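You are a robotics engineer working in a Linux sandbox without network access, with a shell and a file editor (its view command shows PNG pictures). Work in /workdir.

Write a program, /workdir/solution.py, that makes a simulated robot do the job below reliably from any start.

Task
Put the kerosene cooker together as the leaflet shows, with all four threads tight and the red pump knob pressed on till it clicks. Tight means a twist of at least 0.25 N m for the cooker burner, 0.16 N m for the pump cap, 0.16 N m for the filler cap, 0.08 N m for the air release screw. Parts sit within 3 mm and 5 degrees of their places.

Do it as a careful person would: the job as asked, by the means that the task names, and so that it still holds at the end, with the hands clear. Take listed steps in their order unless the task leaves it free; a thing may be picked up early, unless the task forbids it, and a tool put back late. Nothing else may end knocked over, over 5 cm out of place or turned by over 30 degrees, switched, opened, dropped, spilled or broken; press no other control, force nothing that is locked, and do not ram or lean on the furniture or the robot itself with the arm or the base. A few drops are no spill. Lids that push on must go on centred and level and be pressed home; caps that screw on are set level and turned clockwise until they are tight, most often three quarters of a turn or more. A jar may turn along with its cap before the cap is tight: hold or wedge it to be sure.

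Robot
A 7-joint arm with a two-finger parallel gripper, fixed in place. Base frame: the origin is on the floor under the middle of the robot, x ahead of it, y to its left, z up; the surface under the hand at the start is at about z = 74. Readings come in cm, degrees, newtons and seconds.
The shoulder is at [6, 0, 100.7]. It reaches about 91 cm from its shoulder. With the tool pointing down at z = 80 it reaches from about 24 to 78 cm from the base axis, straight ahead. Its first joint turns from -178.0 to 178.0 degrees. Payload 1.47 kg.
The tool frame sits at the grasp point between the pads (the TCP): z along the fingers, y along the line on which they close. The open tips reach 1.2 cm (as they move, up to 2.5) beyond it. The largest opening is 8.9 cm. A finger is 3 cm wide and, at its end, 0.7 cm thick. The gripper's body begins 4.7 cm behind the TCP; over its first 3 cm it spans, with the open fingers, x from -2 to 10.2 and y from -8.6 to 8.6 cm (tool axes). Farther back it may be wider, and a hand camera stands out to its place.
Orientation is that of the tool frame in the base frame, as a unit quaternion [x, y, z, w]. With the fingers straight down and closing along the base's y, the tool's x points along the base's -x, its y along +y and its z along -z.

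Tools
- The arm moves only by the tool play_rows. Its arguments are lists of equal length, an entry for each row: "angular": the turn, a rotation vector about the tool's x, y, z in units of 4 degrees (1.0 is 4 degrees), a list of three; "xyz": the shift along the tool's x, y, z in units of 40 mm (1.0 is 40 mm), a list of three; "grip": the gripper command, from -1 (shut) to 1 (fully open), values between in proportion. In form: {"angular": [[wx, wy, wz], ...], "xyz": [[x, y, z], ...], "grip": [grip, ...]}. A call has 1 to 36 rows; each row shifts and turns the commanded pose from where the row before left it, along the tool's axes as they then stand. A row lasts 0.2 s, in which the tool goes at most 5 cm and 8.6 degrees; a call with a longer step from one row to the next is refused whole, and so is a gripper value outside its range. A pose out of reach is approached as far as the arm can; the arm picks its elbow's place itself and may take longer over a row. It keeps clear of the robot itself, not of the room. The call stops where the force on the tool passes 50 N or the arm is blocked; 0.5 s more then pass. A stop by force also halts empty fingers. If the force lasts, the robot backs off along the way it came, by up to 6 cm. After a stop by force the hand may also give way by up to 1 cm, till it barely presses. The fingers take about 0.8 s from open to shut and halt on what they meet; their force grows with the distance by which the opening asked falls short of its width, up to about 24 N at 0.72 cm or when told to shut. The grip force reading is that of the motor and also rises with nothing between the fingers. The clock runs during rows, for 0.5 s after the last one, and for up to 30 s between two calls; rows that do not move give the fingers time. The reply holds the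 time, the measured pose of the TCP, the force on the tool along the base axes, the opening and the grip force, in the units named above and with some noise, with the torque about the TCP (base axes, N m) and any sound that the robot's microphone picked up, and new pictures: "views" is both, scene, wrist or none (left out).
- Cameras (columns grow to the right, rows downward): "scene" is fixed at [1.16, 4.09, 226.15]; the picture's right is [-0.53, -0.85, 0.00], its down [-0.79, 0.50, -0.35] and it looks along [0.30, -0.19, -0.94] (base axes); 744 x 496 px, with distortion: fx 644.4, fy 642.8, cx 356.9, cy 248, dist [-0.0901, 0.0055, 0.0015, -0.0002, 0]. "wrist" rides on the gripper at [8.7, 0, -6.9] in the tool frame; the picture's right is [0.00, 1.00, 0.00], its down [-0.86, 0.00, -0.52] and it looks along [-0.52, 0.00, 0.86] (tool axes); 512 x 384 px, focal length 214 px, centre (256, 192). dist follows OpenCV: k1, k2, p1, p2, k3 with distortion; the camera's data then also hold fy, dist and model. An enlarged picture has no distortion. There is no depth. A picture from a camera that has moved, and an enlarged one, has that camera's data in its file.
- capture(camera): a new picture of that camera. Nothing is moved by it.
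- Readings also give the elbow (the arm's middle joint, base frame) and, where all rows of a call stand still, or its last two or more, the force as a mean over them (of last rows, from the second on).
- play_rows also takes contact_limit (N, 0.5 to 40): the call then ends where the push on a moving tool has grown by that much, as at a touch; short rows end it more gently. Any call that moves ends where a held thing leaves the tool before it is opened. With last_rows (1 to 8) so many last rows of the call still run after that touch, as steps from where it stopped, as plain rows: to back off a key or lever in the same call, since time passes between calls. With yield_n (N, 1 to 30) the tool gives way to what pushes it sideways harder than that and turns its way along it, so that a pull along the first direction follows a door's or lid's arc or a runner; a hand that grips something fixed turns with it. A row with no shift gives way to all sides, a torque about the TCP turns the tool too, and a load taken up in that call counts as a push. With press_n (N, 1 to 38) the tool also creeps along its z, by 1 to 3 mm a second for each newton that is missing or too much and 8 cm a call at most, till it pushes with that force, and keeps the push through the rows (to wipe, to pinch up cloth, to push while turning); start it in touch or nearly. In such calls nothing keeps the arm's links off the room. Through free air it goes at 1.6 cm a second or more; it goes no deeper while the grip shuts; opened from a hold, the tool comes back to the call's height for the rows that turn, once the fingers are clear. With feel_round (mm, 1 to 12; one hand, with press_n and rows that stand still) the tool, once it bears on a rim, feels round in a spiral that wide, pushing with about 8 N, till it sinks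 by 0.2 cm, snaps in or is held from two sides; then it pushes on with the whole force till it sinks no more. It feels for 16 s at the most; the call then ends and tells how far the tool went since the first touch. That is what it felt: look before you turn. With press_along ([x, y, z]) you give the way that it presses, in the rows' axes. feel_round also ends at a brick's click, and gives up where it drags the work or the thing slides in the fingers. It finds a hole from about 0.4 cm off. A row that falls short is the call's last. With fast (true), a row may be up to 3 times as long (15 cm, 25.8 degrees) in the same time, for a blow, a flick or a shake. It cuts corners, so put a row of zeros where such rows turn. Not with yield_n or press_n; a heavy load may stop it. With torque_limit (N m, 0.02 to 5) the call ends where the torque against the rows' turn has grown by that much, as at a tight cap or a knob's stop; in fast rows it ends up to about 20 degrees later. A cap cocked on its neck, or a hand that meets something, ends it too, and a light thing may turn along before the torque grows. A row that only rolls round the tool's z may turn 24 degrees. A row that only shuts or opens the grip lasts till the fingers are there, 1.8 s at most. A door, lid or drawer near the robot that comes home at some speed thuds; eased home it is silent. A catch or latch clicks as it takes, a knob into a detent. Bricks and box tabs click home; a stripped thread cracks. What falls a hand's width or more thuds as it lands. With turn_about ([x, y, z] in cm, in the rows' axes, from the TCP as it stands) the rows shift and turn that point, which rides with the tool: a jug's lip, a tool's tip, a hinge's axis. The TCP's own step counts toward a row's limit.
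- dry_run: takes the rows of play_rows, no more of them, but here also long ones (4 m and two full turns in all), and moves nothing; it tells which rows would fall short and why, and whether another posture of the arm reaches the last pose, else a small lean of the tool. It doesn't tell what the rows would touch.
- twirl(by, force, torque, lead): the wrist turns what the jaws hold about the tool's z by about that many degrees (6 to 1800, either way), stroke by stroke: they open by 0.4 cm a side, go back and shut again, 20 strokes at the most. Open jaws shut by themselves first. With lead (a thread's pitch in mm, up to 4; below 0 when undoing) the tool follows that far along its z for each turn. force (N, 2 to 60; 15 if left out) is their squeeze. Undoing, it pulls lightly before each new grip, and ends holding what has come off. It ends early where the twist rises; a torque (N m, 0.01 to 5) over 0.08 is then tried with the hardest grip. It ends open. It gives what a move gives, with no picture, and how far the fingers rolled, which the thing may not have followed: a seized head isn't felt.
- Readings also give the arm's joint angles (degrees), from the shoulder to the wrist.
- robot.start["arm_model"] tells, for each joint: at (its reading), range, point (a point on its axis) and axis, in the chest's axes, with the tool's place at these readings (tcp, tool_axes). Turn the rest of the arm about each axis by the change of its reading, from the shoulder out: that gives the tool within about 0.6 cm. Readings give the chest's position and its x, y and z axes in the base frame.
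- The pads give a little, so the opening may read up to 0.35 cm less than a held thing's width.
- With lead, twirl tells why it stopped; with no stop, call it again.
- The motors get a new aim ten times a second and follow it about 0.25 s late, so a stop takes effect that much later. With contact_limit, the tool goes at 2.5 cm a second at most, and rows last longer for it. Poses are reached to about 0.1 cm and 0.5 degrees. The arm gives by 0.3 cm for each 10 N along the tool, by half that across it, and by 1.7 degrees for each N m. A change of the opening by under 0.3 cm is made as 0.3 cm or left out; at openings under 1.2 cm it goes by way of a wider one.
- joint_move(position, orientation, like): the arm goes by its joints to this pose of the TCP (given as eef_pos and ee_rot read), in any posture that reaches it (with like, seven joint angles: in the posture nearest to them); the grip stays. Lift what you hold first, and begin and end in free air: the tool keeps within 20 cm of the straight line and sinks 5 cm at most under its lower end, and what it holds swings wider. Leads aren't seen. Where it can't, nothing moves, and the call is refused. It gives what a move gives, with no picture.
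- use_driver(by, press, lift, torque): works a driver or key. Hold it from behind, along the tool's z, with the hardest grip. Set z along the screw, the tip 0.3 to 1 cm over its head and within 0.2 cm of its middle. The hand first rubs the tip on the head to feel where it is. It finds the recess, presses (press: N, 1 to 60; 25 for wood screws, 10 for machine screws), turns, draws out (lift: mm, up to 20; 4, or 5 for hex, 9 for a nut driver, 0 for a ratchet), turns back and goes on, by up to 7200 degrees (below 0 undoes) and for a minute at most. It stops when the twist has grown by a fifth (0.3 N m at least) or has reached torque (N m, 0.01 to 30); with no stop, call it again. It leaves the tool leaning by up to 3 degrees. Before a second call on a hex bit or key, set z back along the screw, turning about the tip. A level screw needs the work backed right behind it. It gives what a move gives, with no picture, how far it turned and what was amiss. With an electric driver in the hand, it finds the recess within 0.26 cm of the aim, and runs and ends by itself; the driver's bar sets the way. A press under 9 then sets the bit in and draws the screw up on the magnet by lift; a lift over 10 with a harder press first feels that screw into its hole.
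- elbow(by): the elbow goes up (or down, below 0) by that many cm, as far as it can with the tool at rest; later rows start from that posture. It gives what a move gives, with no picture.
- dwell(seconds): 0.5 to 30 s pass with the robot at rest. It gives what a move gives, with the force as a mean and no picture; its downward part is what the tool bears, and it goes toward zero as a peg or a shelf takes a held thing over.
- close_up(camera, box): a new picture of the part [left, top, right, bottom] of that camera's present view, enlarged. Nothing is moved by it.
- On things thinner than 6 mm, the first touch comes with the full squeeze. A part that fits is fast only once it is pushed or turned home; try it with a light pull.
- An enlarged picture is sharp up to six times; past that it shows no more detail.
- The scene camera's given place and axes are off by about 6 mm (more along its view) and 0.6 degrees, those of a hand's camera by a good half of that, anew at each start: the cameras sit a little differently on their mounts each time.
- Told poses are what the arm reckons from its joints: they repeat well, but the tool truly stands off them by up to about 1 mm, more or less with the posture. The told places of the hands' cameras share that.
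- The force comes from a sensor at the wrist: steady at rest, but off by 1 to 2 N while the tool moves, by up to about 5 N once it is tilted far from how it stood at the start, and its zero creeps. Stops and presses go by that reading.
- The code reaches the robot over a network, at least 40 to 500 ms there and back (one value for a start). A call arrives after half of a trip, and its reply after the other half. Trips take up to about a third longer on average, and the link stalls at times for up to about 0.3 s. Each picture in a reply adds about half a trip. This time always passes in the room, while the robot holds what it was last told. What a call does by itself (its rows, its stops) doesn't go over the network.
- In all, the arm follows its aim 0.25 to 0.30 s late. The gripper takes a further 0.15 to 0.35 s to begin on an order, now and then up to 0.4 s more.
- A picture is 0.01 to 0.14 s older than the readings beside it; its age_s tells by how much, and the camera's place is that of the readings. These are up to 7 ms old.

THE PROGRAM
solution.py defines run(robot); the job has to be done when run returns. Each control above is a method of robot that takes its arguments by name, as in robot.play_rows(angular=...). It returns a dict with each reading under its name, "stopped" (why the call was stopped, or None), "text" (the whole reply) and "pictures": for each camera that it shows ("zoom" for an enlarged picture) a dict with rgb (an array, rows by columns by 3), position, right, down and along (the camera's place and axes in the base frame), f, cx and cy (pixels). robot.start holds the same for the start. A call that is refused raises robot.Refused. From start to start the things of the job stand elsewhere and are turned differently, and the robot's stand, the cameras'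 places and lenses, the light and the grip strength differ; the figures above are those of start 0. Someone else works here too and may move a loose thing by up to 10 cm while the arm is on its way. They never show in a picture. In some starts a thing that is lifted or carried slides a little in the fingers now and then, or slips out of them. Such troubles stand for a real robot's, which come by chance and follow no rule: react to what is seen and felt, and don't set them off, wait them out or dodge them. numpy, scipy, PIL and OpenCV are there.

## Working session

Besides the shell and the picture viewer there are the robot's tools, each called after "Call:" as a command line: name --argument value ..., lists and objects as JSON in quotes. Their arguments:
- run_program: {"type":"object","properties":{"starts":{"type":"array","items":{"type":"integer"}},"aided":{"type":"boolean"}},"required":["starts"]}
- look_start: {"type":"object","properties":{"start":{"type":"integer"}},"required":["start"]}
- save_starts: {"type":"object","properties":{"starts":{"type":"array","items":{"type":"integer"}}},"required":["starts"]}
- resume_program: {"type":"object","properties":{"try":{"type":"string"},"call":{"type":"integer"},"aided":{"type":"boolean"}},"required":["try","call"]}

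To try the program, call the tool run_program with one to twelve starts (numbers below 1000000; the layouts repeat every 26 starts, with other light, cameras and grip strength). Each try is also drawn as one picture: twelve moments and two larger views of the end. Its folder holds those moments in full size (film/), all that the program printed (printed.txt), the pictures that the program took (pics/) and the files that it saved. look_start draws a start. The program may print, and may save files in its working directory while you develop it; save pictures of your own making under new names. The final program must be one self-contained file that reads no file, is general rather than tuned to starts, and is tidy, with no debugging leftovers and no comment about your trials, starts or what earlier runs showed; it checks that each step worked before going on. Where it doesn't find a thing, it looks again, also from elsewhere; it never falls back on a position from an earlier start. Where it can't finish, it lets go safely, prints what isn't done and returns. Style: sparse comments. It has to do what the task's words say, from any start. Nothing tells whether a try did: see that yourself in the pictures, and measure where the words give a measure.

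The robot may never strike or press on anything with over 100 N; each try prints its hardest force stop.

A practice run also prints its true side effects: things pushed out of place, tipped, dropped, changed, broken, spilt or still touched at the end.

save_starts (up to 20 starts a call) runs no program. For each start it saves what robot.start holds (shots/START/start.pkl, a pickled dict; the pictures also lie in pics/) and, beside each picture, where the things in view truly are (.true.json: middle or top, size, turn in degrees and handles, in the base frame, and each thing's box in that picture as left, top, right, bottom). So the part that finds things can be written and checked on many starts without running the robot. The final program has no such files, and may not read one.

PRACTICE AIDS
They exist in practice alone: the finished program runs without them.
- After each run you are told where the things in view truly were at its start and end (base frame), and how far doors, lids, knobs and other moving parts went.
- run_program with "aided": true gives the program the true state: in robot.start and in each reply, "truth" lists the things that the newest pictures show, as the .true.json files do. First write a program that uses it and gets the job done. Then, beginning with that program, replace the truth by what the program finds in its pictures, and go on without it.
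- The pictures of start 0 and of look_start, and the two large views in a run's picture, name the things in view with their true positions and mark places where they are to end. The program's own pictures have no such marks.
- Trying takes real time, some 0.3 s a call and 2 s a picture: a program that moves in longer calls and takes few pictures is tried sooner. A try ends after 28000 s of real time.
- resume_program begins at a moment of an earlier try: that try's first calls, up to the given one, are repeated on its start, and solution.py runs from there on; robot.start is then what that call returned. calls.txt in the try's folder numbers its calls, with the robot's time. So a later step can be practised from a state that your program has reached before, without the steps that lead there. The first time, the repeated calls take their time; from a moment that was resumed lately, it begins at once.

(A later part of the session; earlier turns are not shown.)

```bash
cd /workdir && grep -v "^    \. .* dwell\|^    \. .* rows [0-9]*  \[" runs/012_start4/log.txt | cut -c1-400; cat runs/012_start4/printed.txt
```

```text
    . 10 14.3s joint_move   [57.56, 6.57, 118.02] F [-0.6, 0.4, -0.2] M [-0.05, -0.13, -0.02] o 8.89 0.0 ['q', 6, -10, 1, 102, 0, 63, 0] 
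    . 27 27.6s joint_move   [26.08, 47.94, 117.99] F [0.0, -0.2, 0.3] M [0.01, 0.0, 0.02] o 8.89 0.1 ['q', 65, -10, 2, 102, 0, 63, 0] 
    . 37 42.3s joint_move   [37.57, -41.31, 117.95] F [-0.2, -0.2, 0.2] M [0.05, -0.05, 0.03] o 8.89 0.1 ['q', -54, -10, 1, 102, 0, 63, 0] 
-- note ['body'] ('missing', [], {'body': [48.7, 4.7]}) 11.4cpu
    . 46 64.0s joint_move   [48.21, 8.66, 104.99] F [-0.1, -0.1, 0.0] M [0.02, -0.02, 0.0] o 8.89 0.0 ['q', 10, -9, 1, 113, 0, 76, 0] 
-- calibrate ([-0.06, 0.09, 0.48, -0.06, -0.37, -0.08], [48.62, 5.02], -85.31) 4.5cpu
-- note ['leaflet', 'holder', 'block', 'pan support', 'knob', 'burner', 'spirit cup', 'pump cap', 'air screw', 'wind ring', 'outer cap', 'filler cap', 'inner cap'] ('missing', [], {'body': [48.6, 5.0], 'leaflet': [71.7, -9.6], 'leg 1': [48.8, 20.1], 'leg 2': [49.0, 25.4], 'leg 3': [49.2, 30.8], 'leg 4': [49.5, 36.1], 'holder': [49.1, 28.1], 'plunger': [39.8, -25.7], 'block': [39.8, -25.7], 'pan su
## saved prepared 75
== spirit cup
-- plan spirit cup (7.19, [[44.0, 64.0, 76.0, 1.0, -0.0], [7.0, 43.0, 82.0, -2.0, 0.0]]) 0.1cpu
    . 78 125.7s joint_move   [51.79, 44.76, 83.44] F [-0.2, 0.0, -0.1] M [-0.01, -0.04, -0.01] o 6.98 0.1 ['q', 44, 41, 1, 80, 0, 59, 0] 
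  fit 1 spirit cup score 0.74 n 162 x [-0.0, -0.04] at [51.79, 44.72, 74.0]
  fit 2 spirit cup score 0.72 n 162 x [-0.05, -0.02] at [51.74, 44.7, 74.0]
    . 86 135.2s rows 9 {'contact_limit': 6} [51.75, 44.68, 76.5] F [-0.1, 0.1, 0.0] M [-0.01, -0.01, 0.0] o 6.98 0.1  
  fit 3 spirit cup score 0.59 n 162 x [-0.01, 0.04] at [51.74, 44.75, 78.94]
  fit 4 spirit cup score 0.63 n 162 x [0.05, 0.03, -0.05, 0.19] at [51.77, 44.8, 78.99]
  fit 5 spirit cup score 0.62 n 162 x [-0.0, -0.0] at [48.74, 4.95, 87.43]
  fit 6 spirit cup score 0.63 n 162 x [0.04, -0.01, -0.04, -0.03] at [48.78, 4.97, 87.47]
  fit 7 stud score 0.68 n 66 x [-0.03, 0.03] at [48.59, 5.05, 74.0]
    . 97 156.4s rows 23 {'contact_limit': 5} [48.6, 5.06, 81.67] F [-0.3, -0.2, 0.7] M [0.03, -0.01, 0.0] o 5.4 28.2  ['stopped in row 20: the force on the tool chang']
after [-0.0, 0.01, -0.07]
## saved touched 98
## saved done 100
== burner
-- plan burner (7.06, [[33.0, 69.0, 81.0, -3.0, 0.0], [7.0, 43.0, 86.0, -2.0, 0.0]]) 0.1cpu
  fit 8 burner score 0.73 n 185 x [-0.05, -0.04] at [63.76, 37.26, 74.0]
  fit 9 burner score 0.69 n 183 x [-0.02, -0.02] at [63.74, 37.25, 74.0]
    . 108 173.6s rows 9 {'contact_limit': 6} [63.75, 37.3, 80.84] F [-0.2, 0.1, 0.1] M [-0.02, -0.03, 0.0] o 6.19 0.1  
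  fit 10 burner score 0.58 n 165 x [-0.02, -0.02] at [63.73, 37.25, 78.95]
  fit 11 burner score 0.64 n 164 x [0.03, -0.03, -0.08, -0.08] at [63.77, 37.28, 79.03]
  fit 12 burner score 0.53 n 165 x [0.01, 0.0] at [48.65, 5.0, 87.58]
  fit 13 burner score 0.62 n 163 x [0.05, -0.0, -0.07, -0.38] at [48.65, 5.01, 87.65]
  fit 14 stud score 0.65 n 24 x [-0.01, 0.01] at [48.61, 5.03, 74.0]
    . 121 194.9s rows 21 {'contact_limit': 5} [48.57, 5.06, 86.92] F [-0.1, 0.0, 0.1] M [-0.02, 0.04, 0.01] o 4.61 27.9  ['stopped in row 13: the force on the tool chang']
after [-0.06, 0.01, 0.6]
## saved touched 122
    . 123 212.6s rows 10 {'press_n': 10, 'feel_round': 3} [48.18, 4.96, 86.93] F [-0.36, -0.95, 6.58] M [0.07, 0.03, 0.03] o 4.61 27.4  ['the tool went since the first touch: [-0.38, -0.08, 0.0]', 'stopped in row 10: it sank and bears again, or is held from two sides; the commanded pose is now the measured one']
felt [-0.32, -0.06, 0.61]
    . 124 231.2s twirl  {'by': 180, 'force': 20, 'torque': 0.33, 'lead': 1.0} [48.18, 4.95, 86.85] F [0.07, 0.3, 0.16] M [-0.01, -0.01, 0.01] o 6.84 0.1 ['q', 12, -1, -6, 136, 0, 44, 2] ['fingers rolled: 180.0', 'strokes: 3']
  fit 15 burner score 0.63 n 181 x [-0.37, -0.08, 0.02] at [48.23, 4.95, 80.02]
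    . 127 252.6s twirl  {'by': 180, 'force': 20, 'torque': 0.33, 'lead': 1.0} [48.14, 4.96, 86.8] F [-0.08, 0.3, -0.27] M [0.02, -0.01, 0.01] o 6.84 0.0 ['q', 10, -1, -3, 136, 0, 44, 2] ['fingers rolled: 180.0', 'strokes: 3']
  fit 16 burner score 0.64 n 181 x [-0.39, -0.06, -0.04] at [48.22, 4.97, 79.96]
    . 130 273.7s twirl  {'by': 180, 'force': 20, 'torque': 0.33, 'lead': 1.0} [48.26, 4.96, 86.78] F [0.25, 0.22, -0.43] M [-0.03, 0.03, 0.01] o 6.84 0.1 ['q', 8, -1, -2, 136, 1, 44, 1] ['fingers rolled: 180.0', 'strokes: 3']
  fit 17 burner score 0.62 n 181 x [-0.37, -0.07, -0.11] at [48.24, 4.96, 79.89]
    . 133 294.6s twirl  {'by': 180, 'force': 20, 'torque': 0.33, 'lead': 1.0} [48.22, 4.93, 86.71] F [-0.1, 0.07, 0.11] M [0.01, -0.03, 0.01] o 6.84 0.0 ['q', 7, -1, -1, 136, 1, 44, 1] ['fingers rolled: 180.0', 'strokes: 3']
  fit 18 burner score 0.62 n 181 x [-0.37, -0.07, -0.2] at [48.23, 4.96, 79.8]
    . 136 315.0s twirl  {'by': 180, 'force': 20, 'torque': 0.33, 'lead': 1.0} [48.24, 4.95, 86.66] F [-0.24, 0.0, -0.13] M [0.02, -0.04, 0.01] o 6.84 0.0 ['q', 6, -1, 0, 136, 1, 44, 1] ['fingers rolled: 180.0', 'strokes: 3']
  fit 19 burner score 0.63 n 181 x [-0.37, -0.05, -0.26] at [48.24, 4.98, 79.74]
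    . 139 335.8s twirl  {'by': 180, 'force': 20, 'torque': 0.33, 'lead': 1.0} [48.21, 4.94, 86.61] F [-0.16, 0.24, -0.1] M [0.0, -0.04, 0.01] o 6.84 0.1 ['q', 6, -1, 1, 136, 2, 44, 0] ['fingers rolled: 180.0', 'strokes: 3']
  fit 20 burner score 0.62 n 182 x [-0.36, -0.05, -0.34] at [48.24, 4.98, 79.66]
    . 142 356.6s twirl  {'by': 180, 'force': 20, 'torque': 0.33, 'lead': 1.0} [48.26, 4.91, 86.54] F [-0.3, 0.21, -0.33] M [0.0, -0.06, 0.02] o 6.8 0.0 ['q', 5, 0, 1, 136, 3, 44, 0] ['fingers rolled: 180.0', 'strokes: 3']
  fit 21 burner score 0.63 n 182 x [-0.38, -0.07, -0.43] at [48.22, 4.96, 79.57]
    . 145 377.6s twirl  {'by': 180, 'force': 20, 'torque': 0.33, 'lead': 1.0} [48.2, 4.91, 86.52] F [0.09, 0.47, 0.14] M [-0.07, 0.04, 0.01] o 6.8 0.2 ['q', 5, 0, 1, 136, 3, 44, -1] ['fingers rolled: 180.0', 'strokes: 3']
  fit 22 burner score 0.63 n 182 x [-0.38, -0.05, -0.49] at [48.22, 4.98, 79.51]
    . 148 393.4s twirl  {'by': 180, 'force': 20, 'torque': 0.33, 'lead': 1.0} [48.19, 4.94, 86.57] F [0.26, 0.23, -0.34] M [-0.03, -0.02, 0.02] o 6.84 0.0 ['q', 5, 0, 1, 136, 2, 44, 26] ['fingers rolled: 11.0', 'strokes: 2', 'stopped: the twist at the wrist rose to the torque asked for']
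  fit 23 burner score 0.63 n 182 x [-0.38, -0.05, -0.48] at [48.23, 4.97, 79.52]
## saved done 151
```

```bash
cd /workdir; ls -la . src tmp runs; wc -l src/*.py
```

```text
.:
total 108
drwxr-xr-x  9 agent agent  4096 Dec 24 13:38 .
drwxr-xr-x 22 root  root   4096 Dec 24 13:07 ..
drwxr-xr-x  2 agent agent  4096 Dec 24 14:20 __pycache__
-rwxr-xr-x  1 agent agent    94 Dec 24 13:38 build.sh
drwxr-xr-x  2 agent agent  4096 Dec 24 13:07 pics
drwxr-xr-x 18 agent agent  4096 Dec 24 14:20 runs
drwxr-xr-x 28 agent agent  4096 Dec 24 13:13 shots
-rw-r--r--  1 agent agent 62164 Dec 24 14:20 solution.py
drwxr-xr-x  2 agent agent  4096 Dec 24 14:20 src
drwxr-xr-x  3 agent agent  4096 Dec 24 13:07 start0
drwxr-xr-x  2 agent agent  4096 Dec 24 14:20 tmp

runs:
total 72
drwxr-xr-x 18 agent agent 4096 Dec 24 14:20 .
drwxr-xr-x  9 agent agent 4096 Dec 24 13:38 ..
drwxr-xr-x  3 agent agent 4096 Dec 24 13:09 002_start1
drwxr-xr-x  4 agent agent 4096 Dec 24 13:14 004_start1
drwxr-xr-x  4 agent agent 4096 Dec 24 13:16 005_start1
drwxr-xr-x  4 agent agent 4096 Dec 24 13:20 006_start4
drwxr-xr-x  4 agent agent 4096 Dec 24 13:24 007_start4
drwxr-xr-x  4 agent agent 4096 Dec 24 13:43 008_start4
drwxr-xr-x  4 agent agent 4096 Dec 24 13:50 009_start4
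drwxr-xr-x  4 agent agent 4096 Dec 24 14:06 010_start27
drwxr-xr-x  4 agent agent 4096 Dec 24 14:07 010_start33
drwxr-xr-x  4 agent agent 4096 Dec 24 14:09 011_start26
drwxr-xr-x  4 agent agent 4096 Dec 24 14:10 011_start32
drwxr-xr-x  4 agent agent 4096 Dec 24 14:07 011_start39
drwxr-xr-x  4 agent agent 4096 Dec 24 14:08 011_start45
drwxr-xr-x  4 agent agent 4096 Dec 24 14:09 011_start47
drwxr-xr-x  4 agent agent 4096 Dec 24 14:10 011_start50
drwxr-xr-x  4 agent agent 4096 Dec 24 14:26 012_start4

src:
total 76
drwxr-xr-x 2 agent agent  4096 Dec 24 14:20 .
drwxr-xr-x 9 agent agent  4096 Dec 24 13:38 ..
-rw-r--r-- 1 agent agent  7022 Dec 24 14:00 a_geometry.py
-rw-r--r-- 1 agent agent  4066 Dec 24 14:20 b_things.py
-rw-r--r-- 1 agent agent 10388 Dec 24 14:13 c_pictures.py
-rw-r--r-- 1 agent agent  7611 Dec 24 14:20 d_survey.py
-rw-r--r-- 1 agent agent  8572 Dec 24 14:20 e_arm.py
-rw-r--r-- 1 agent agent  3815 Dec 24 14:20 f_parts.py
-rw-r--r-- 1 agent agent  8527 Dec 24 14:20 g_scene.py
-rw-r--r-- 1 agent agent  7702 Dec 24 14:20 h_job.py

tmp:
total 11064
drwxr-xr-x 2 agent agent    4096 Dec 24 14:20 .
drwxr-xr-x 9 agent agent    4096 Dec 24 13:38 ..
-rw-r--r-- 1 agent agent 1649325 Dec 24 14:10 a.png
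-rw-r--r-- 1 agent agent  345549 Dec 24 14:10 b.png
-rw-r--r-- 1 agent agent    2559 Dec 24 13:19 base.py
-rw-r--r-- 1 agent agent    4461 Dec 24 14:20 d.py
-rw-r--r-- 1 agent agent    3585 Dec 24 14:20 devlib.py
-rw-r--r-- 1 agent agent    1983 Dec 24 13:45 exp1.py
-rw-r--r-- 1 agent agent     755 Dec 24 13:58 exp2.py
-rw-r--r-- 1 agent agent     876 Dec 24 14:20 exp3.py
-rw-r--r-- 1 agent agent    1701 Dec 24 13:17 kin.py
-rw-r--r-- 1 agent agent    1143 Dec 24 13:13 lay.py
-rw-r--r-- 1 agent agent 3127454 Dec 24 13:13 m0.png
-rw-r--r-- 1 agent agent 3257571 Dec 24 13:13 m1.png
-rw-r--r-- 1 agent agent 2824692 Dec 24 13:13 m2.png
-rw-r--r-- 1 agent agent    1428 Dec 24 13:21 meas1.py
-rw-r--r-- 1 agent agent    2058 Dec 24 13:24 meas2.py
-rw-r--r-- 1 agent agent    1369 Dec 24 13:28 meas3.py
-rw-r--r-- 1 agent agent     949 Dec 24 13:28 meas4.py
-rw-r--r-- 1 agent agent    1658 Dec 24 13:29 meas5.py
-rw-r--r-- 1 agent agent     611 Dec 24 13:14 mont.py
-rw-r--r-- 1 agent agent     145 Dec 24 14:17 o1
-rw-r--r-- 1 agent agent    1575 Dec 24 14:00 off.py
-rw-r--r-- 1 agent agent    1341 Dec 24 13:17 reach.py
-rw-r--r-- 1 agent agent     528 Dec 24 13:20 showlog.py
-rw-r--r-- 1 agent agent    1148 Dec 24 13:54 st.py
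-rw-r--r-- 1 agent agent    2271 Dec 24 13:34 t1.py
-rw-r--r-- 1 agent agent     862 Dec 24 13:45 t2.py
-rw-r--r-- 1 agent agent    2225 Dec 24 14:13 t3.py
-rw-r--r-- 1 agent agent    1104 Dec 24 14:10 t4.py
-rw-r--r-- 1 agent agent    3444 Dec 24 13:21 vis.py
-rw-r--r-- 1 agent agent     388 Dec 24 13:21 x1.pkl
  199 src/a_geometry.py
   58 src/b_things.py
  212 src/c_pictures.py
  135 src/d_survey.py
  176 src/e_arm.py
   62 src/f_parts.py
  170 src/g_scene.py
  177 src/h_job.py
 1189 total
```

```bash
cd /workdir; cat src/a_geometry.py src/b_things.py
```

```text
"""Puts the kerosene cooker together in the order of its leaflet. Units: cm, degrees, N."""
import itertools

import cv2
import numpy as np
from scipy import ndimage
from scipy.optimize import least_squares
from scipy.spatial.transform import Rotation

TABLE = 74.0
UP = np.array([0.0, 0.0, 1.0])


class Trouble(Exception):
    """A step did not work out."""


# ---------------------------------------------------------------- geometry

def turn(axis, degrees):
    c, s = np.cos(np.radians(degrees)), np.sin(np.radians(degrees))
    i, j = {'x': (1, 2), 'y': (2, 0), 'z': (0, 1)}[axis]
    R = np.eye(3)
    R[i, i], R[i, j], R[j, i], R[j, j] = c, -s, s, c
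    return R


def pose(position=(0, 0, 0), R=None):
    T = np.eye(4)
    T[:3, 3] = position
    if R is not None:
        T[:3, :3] = R
    return T


def twist(x):
    """The pose of a shift x[:3] and a rotation vector x[3:]."""
    return pose(x[:3], cv2.Rodrigues(np.radians(np.asarray(x[3:6], float)))[0])


def inverse(T):
    return pose(-T[:3, :3].T @ T[:3, 3], T[:3, :3].T)


def apply(T, points):
    return np.asarray(points, float) @ T[:3, :3].T + T[:3, 3]


def raised(T, height):
    return pose(height * UP) @ T


def standing(x, y, yaw=0.0):
    return pose([x, y, TABLE], turn('z', yaw))


def heading(vector):
    return np.degrees(np.arctan2(vector[1], vector[0]))


def wrap(degrees):
    return (degrees + 180) % 360 - 180


def unit(vector):
    return vector / np.maximum(np.linalg.norm(vector, axis=-1, keepdims=True), 1e-9)


def tilt(T):
    return np.degrees(np.arccos(np.clip(T[2, 2], -1, 1)))


def apart(A, B):
    return np.linalg.norm(A[:2, 3] - B[:2, 3])


def hand_axes(yaw, lean=0.0):
    """Fingers down, the camera's side towards yaw and lifted by lean."""
    return turn('z', yaw) @ turn('x', 180) @ turn('y', lean)


def hand_angles(T):
    yaw = heading(T[:3, 1]) + 90
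    z = turn('z', -yaw) @ T[:3, 2]
    return yaw, np.degrees(np.arctan2(z[0], -z[2]))


def circle(radius, z, x=0.0, y=0.0):
    t = np.linspace(0, 2 * np.pi, int(np.clip(30 * radius, 24, 60)), endpoint=False)
    return np.c_[x + radius * np.cos(t), y + radius * np.sin(t), z + 0 * t, -np.sin(t), np.cos(t), 0 * t]


def lines(corners, gap=0.15, closed=False):
    corners = np.array(corners, float)
    samples = []
    for a, b in zip(corners, np.roll(corners, -1, 0) if closed else corners[1:]):
        n = max(1, int(np.linalg.norm(b - a) / gap))
        samples += [np.r_[a + (b - a) * (i + 0.5) / n, unit(b - a)] for i in range(n)]
    return np.array(samples)


def polygon(radius, z, sides, first):
    return lines([turn('z', first + 360 * i / sides) @ [radius, 0, z] for i in range(sides)], closed=True)


def tube(outer, low, high, inner=-1e3):
    return pose([0, 0, -(low + high) / 2]), 'tube', (inner, outer, (high - low) / 2)


def box(low, high):
    low, high = np.array(low, float), np.array(high, float)
    return pose(-(low + high) / 2), 'box', np.abs(high - low) / 2


class Shape:
    """Sharp edges and round flanks to match with pictures, and solids that hide or obstruct."""

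    def __init__(self, edges=(), solids=(), flanks=()):
        self.edges = np.vstack([np.zeros((0, 6)), *edges])
        self.solids = list(solids)
        self.flanks = [f if len(f) == 4 else (np.eye(4), *f) for f in flanks]

    def __add__(self, other):
        return Shape([self.edges, other.edges], self.solids + other.solids, self.flanks + other.flanks)

    def at(self, T):
        edges = np.c_[apply(T, self.edges[:, :3]), self.edges[:, 3:] @ T[:3, :3].T]
        return Shape([edges], [(S @ inverse(T), kind, size) for S, kind, size in self.solids],
                     [(T @ F, *size) for F, *size in self.flanks])

    def distance(self, points):
        nearest = np.full(np.shape(points)[:-1], np.inf)
        for S, kind, size in self.solids:
            q = apply(S, points)
            if kind == 'box':
                d = np.abs(q) - size
            else:
                r = np.hypot(q[..., 0], q[..., 1])
                d = np.stack([np.maximum(size[0] - r, r - size[1]), np.abs(q[..., 2]) - size[2]], -1)
            nearest = np.minimum(nearest, np.linalg.norm(np.maximum(d, 0), axis=-1) + np.minimum(d.max(-1), 0))
        return nearest

    def hides(self, points, eye, near_eye=False):
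        """Whether it stands in the line of sight, close to the points or close to the eye."""
        steps = np.r_[0.12, 0.22, 0.35, np.arange(0.5, 3, 0.18), np.arange(3, 16, 0.45)][None]
        if near_eye:
            steps = np.maximum(steps, np.linalg.norm(eye - points, axis=1)[:, None] - 20 + steps)
        return (self.distance(points[:, None] + unit(eye - points)[:, None] * steps[..., None]) < -0.025).any(1)

    def outline(self, eye):
        """Points and tangents of the edges that face the eye."""
        edges = [self.edges]
        for F, radius, low, high in self.flanks:
            e = apply(inverse(F), eye)
            spread = np.degrees(np.arccos(min(1, radius / np.hypot(e[0], e[1]))))
            for side in (-spread, spread):
                R = turn('z', heading(e) + side)
                edges.append(lines(apply(F, [R @ [radius, 0, low], R @ [radius, 0, high]]),
                                   max(0.12, (high - low) / 25)))
        edges = np.vstack(edges)
        return edges[~self.hides(edges[:, :3], eye)]


def revolved(circles, tubes, flanks=()):
    return Shape([circle(*c) for c in circles], [tube(*t) for t in tubes], flanks)


def fourfold(shape):
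    return sum((shape.at(pose(R=turn('z', a))) for a in (90, 180, 270)), shape)


def finger_tip(opening):
    """How far the tips stand beyond the TCP: they swing on links 5.5 cm long."""
    return np.sqrt(5.5 ** 2 - (opening / 2 - 0.9) ** 2) - 3.0


def gripper(opening):
    tip, y = finger_tip(opening), opening / 2
    solids = [box([-2.2, -5.2, -16], [2.2, 5.2, -4.5])]
    for s in (-1, 1):
        solids += [box([-1.6, s * (y - 0.03), tip - 4], [1.6, s * (y + 1.0), tip + 0.1]),
                   box([-1.7, s * (y + 0.3), tip - 5], [1.7, s * (y + 1.8), tip - 2]),
                   box([-1.7, s * min(y, max(1.2, y - 1)), -9], [1.7, s * (y + 4.4), tip - 4.2])]
    return Shape(solids=solids)


def hand_balls(opening):
    """Balls (x, y, z, radius) that wrap the hand, in the tool's frame."""
    tip, y = finger_tip(opening), opening / 2
    balls = [(9.5, 0, -8.1, 2.3), (7, 0, -10.8, 1.2), (5, 0, -13, 1.5), (-3.9, 0, -10.2, 2), (-3.9, 0, -13, 2),
             (0, 0, -17, 4.3), (0, 0, -21, 4.8), (0, 0, -25, 5)]
    balls += [(0, b, z, r) for b in (-2.9, 0, 2.9) for z, r in ((-6.8, 2.3), (-10, 2.8), (-13.5, 3.4))]
    for s in (-1, 1):
        balls += [(x, s * (y + r), tip - back, r) for x in (-1.15, -0.4, 0.4, 1.15)
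                  for back, r in ((0.35, 0.37), (1.1, 0.42), (2, 0.5), (3, 0.6))]
        balls += [(x, s * (y + 0.9), tip - 4.5, 1.2) for x in (-0.6, 0.6)]
        balls += [(0, s * (y + 1.8), tip - 6.3, 1.6), (0, s * (3.6 + 0.8 * y), -7.3, 1.6)]
    return np.array(balls, float)


# ---------------------------------------------------------------- the things, each with its foot at the origin

CUP = revolved([(2.69, 1.4), (2.49, 1.4), (0.54, 0.28)], [(2.69, 0, 1.4, 2.49), (2.69, 0, 0.28, 0.54)],
               [(2.7, 0.2, 1.3)])
BURNER = revolved([(0.6, 5.68), (2.9, 4.3), (2.05, 5.8), (2.26, 5.8)],
                  [(2.3, 4.3, 5.8, 2.0), (2.9, 4.1, 4.3), (0.6, 4.3, 5.68), (1.1, 0, 4.1)])
INNER_CAP = revolved([(1.0, 2.5), (1.2, 2.3)], [(1.2, 0, 2.3), (1.0, 0, 2.5)], [(1.2, 0.2, 2.2)])
OUTER_CAP = revolved([(1.7, 3.17), (1.9, 2.97)], [(1.9, 0, 2.97), (1.7, 0, 3.17)], [(1.9, 0.2, 2.9)])
WIND_RING = revolved([(2.78, 2.6), (2.38, 2.6)], [(2.78, 0, 2.6, 2.38)], [(2.78, 0.2, 2.5)])
FILLER_CAP = revolved([(1.4, 1.6), (1.6, 1.4)], [(1.6, 0, 1.4), (1.4, 0, 1.6)])
PUMP_CAP = revolved([(0.41, 1.45), (1.56, 1.45)], [(1.56, 0, 1.45, 0.41)])
KNOB = revolved([(1.1, 1.9), (1.3, 1.7), (1.3, 0.05)], [(1.3, 0, 1.7), (1.1, 0, 1.9)], [(1.3, 0.2, 1.6)])
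LEG = revolved([(0.2, 14.1), (0.6, 12.8), (0.6, 0.15)], [(0.6, 0, 12.8), (0.4, 12.8, 13.7)],
               [(0.6, 0.5, 12.6), (0.4, 12.9, 13.6)])
SPIGOT = revolved([(0.2, 14.1), (0.6, 12.8)], [(0.6, 0, 12.8), (0.4, 12.8, 13.7)], [(0.4, 12.9, 13.6)])
PLUNGER = revolved([(0.21, 9.8), (0.85, 3.2)], [(0.85, 0, 3.2), (0.3, 3.2, 9.7)], [(0.3, 3.6, 9.5)])

PAN_SUPPORT = fourfold(Shape(
    [circle(0.46, 1.4, 7.5, 7.5), circle(1.08, 1.4, 7.5, 7.5)]
    + [lines([(x, s * 0.6, 1.4), (x, s * 6.2, 1.4)], 0.5) for x in (7.1, 7.9) for s in (-1, 1)]
    + [lines([(7.9, -0.25, 2), (3.4, -0.25, 2), (3.4, 0.25, 2), (7.9, 0.25, 2)], 0.4)],
    [box([7.1, -7.5, 0], [7.9, 7.5, 1.42]), box([3.4, -0.25, 0.6], [7.9, 0.25, 2])]
) + revolved([], [(1.08, 0, 1.4, 0.46)]).at(pose([7.5, 7.5, 0])))

WING = [(0.82, 1.16), (1.42, 1.6), (1.48, 1.75), (1.48, 2.25), (1.38, 2.49), (1.15, 2.58)]
AIR_SCREW = Shape(
    [circle(0.84, 0), circle(0.42, 0), circle(0.84, 1.1)]
    + [lines([(x, y, z) for x, z in WING] + [(-x, y, z) for x, z in WING[::-1]], 0.1) for y in (-0.25, 0.25)],
    [tube(0.84, 0, 1.1), box([-1.45, -0.25, 1.62], [1.45, 0.25, 2.45]), box([-1.1, -0.25, 1.35], [1.1, 0.25, 2.57]),
     box([-0.8, -0.25, 1], [0.8, 0.25, 2])], [(0.85, 0.05, 1.05)])
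SCREW_LYING = pose([0, 0, 0.72], turn('x', 112)) @ pose([0, 0, -1.3])

LEG_HOLES = (-8.0, -2.667, 2.667, 8.0)
HOLDER = Shape([lines([(-10.5, -3, 3.6), (10.5, -3, 3.6), (10.5, 3, 3.6), (-10.5, 3, 3.6)], 0.5, True)],
               [box([-10.5, -3, 0], [10.5, 3, 3.6])])
BLOCK = Shape([lines([(-2.8, -2.8, 4), (2.8, -2.8, 4), (2.8, 2.8, 4), (-2.8, 2.8, 4)], 0.3, True), circle(0.95, 4)],
              [box([-2.8, -2.8, 0], [2.8, 2.8, 4])])
LEAFLET = Shape([lines([(0, -21, 20), (0, -21, 0.3), (0, 21, 0.3), (0, 21, 20)], 0.8)],
                [box([0, -21, 0], [0.5, 21, 29.7])]).at(pose(R=turn('y', 30))) \
    + Shape(solids=[box([0, -21, 0], [18, 21, 1]), box([7, -21, 0], [16, 21, 12])])

# The body's origin is under the burner's stud; x runs to the tank, y to the pump's end of it.
SOCKETS = [(-7.5, -7.5), (-7.5, 7.5), (7.5, -7.5), (7.5, 7.5)]
VALVE, FILLER, PUMP = (17.2, -6.63), (17.2, -0.43), (17.2, 5.97)
STUD = Shape([circle(0.39, 6.87), polygon(1.3, 5.2, 6, 30)], [tube(0.45, 5.2, 6.8), tube(1.12, 0, 5.2)])
SOCKET = revolved([(1.05, 5.13), (0.82, 5.13)], [(1.05, 0, 5.13)])
VALVE_STUD = revolved([(0.2, 12.2)], [(0.25, 11, 12.15), (0.65, 10, 11)], [(0.25, 11.3, 12.1)])
FILLER_NECK = revolved([(1.0, 12.1)], [(1.0, 10, 12.1)])
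PUMP_NECK = revolved([(1.2, 12.2), (1.04, 12.2)], [(1.2, 10, 12.2)])
FRAME = Shape(solids=[tube(5.1, -9.7, 9.7)]).at(pose([17.2, 0, 5.5], turn('x', 90))) \
    + fourfold(Shape(solids=[box([7.2, -7.5, 0], [7.8, 7.5, 2.6])])) \
    + Shape(solids=[box([0, -0.4, 2.5], [13, 0.4, 4]), box([-0.9, -7.5, 0], [0.9, 7.5, 1]),
                    box([7.5, -8, 0], [22, 8, 1])])
FITTINGS = [(STUD, (0, 0, 6)), (VALVE_STUD, (*VALVE, 12)), (FILLER_NECK, (*FILLER, 12)), (PUMP_NECK, (*PUMP, 12))] \
    + [(SOCKET, (*s, 5)) for s in SOCKETS]
BODY = sum((shape.at(pose([x, y, 0])) for shape, (x, y, _) in FITTINGS), FRAME)
```

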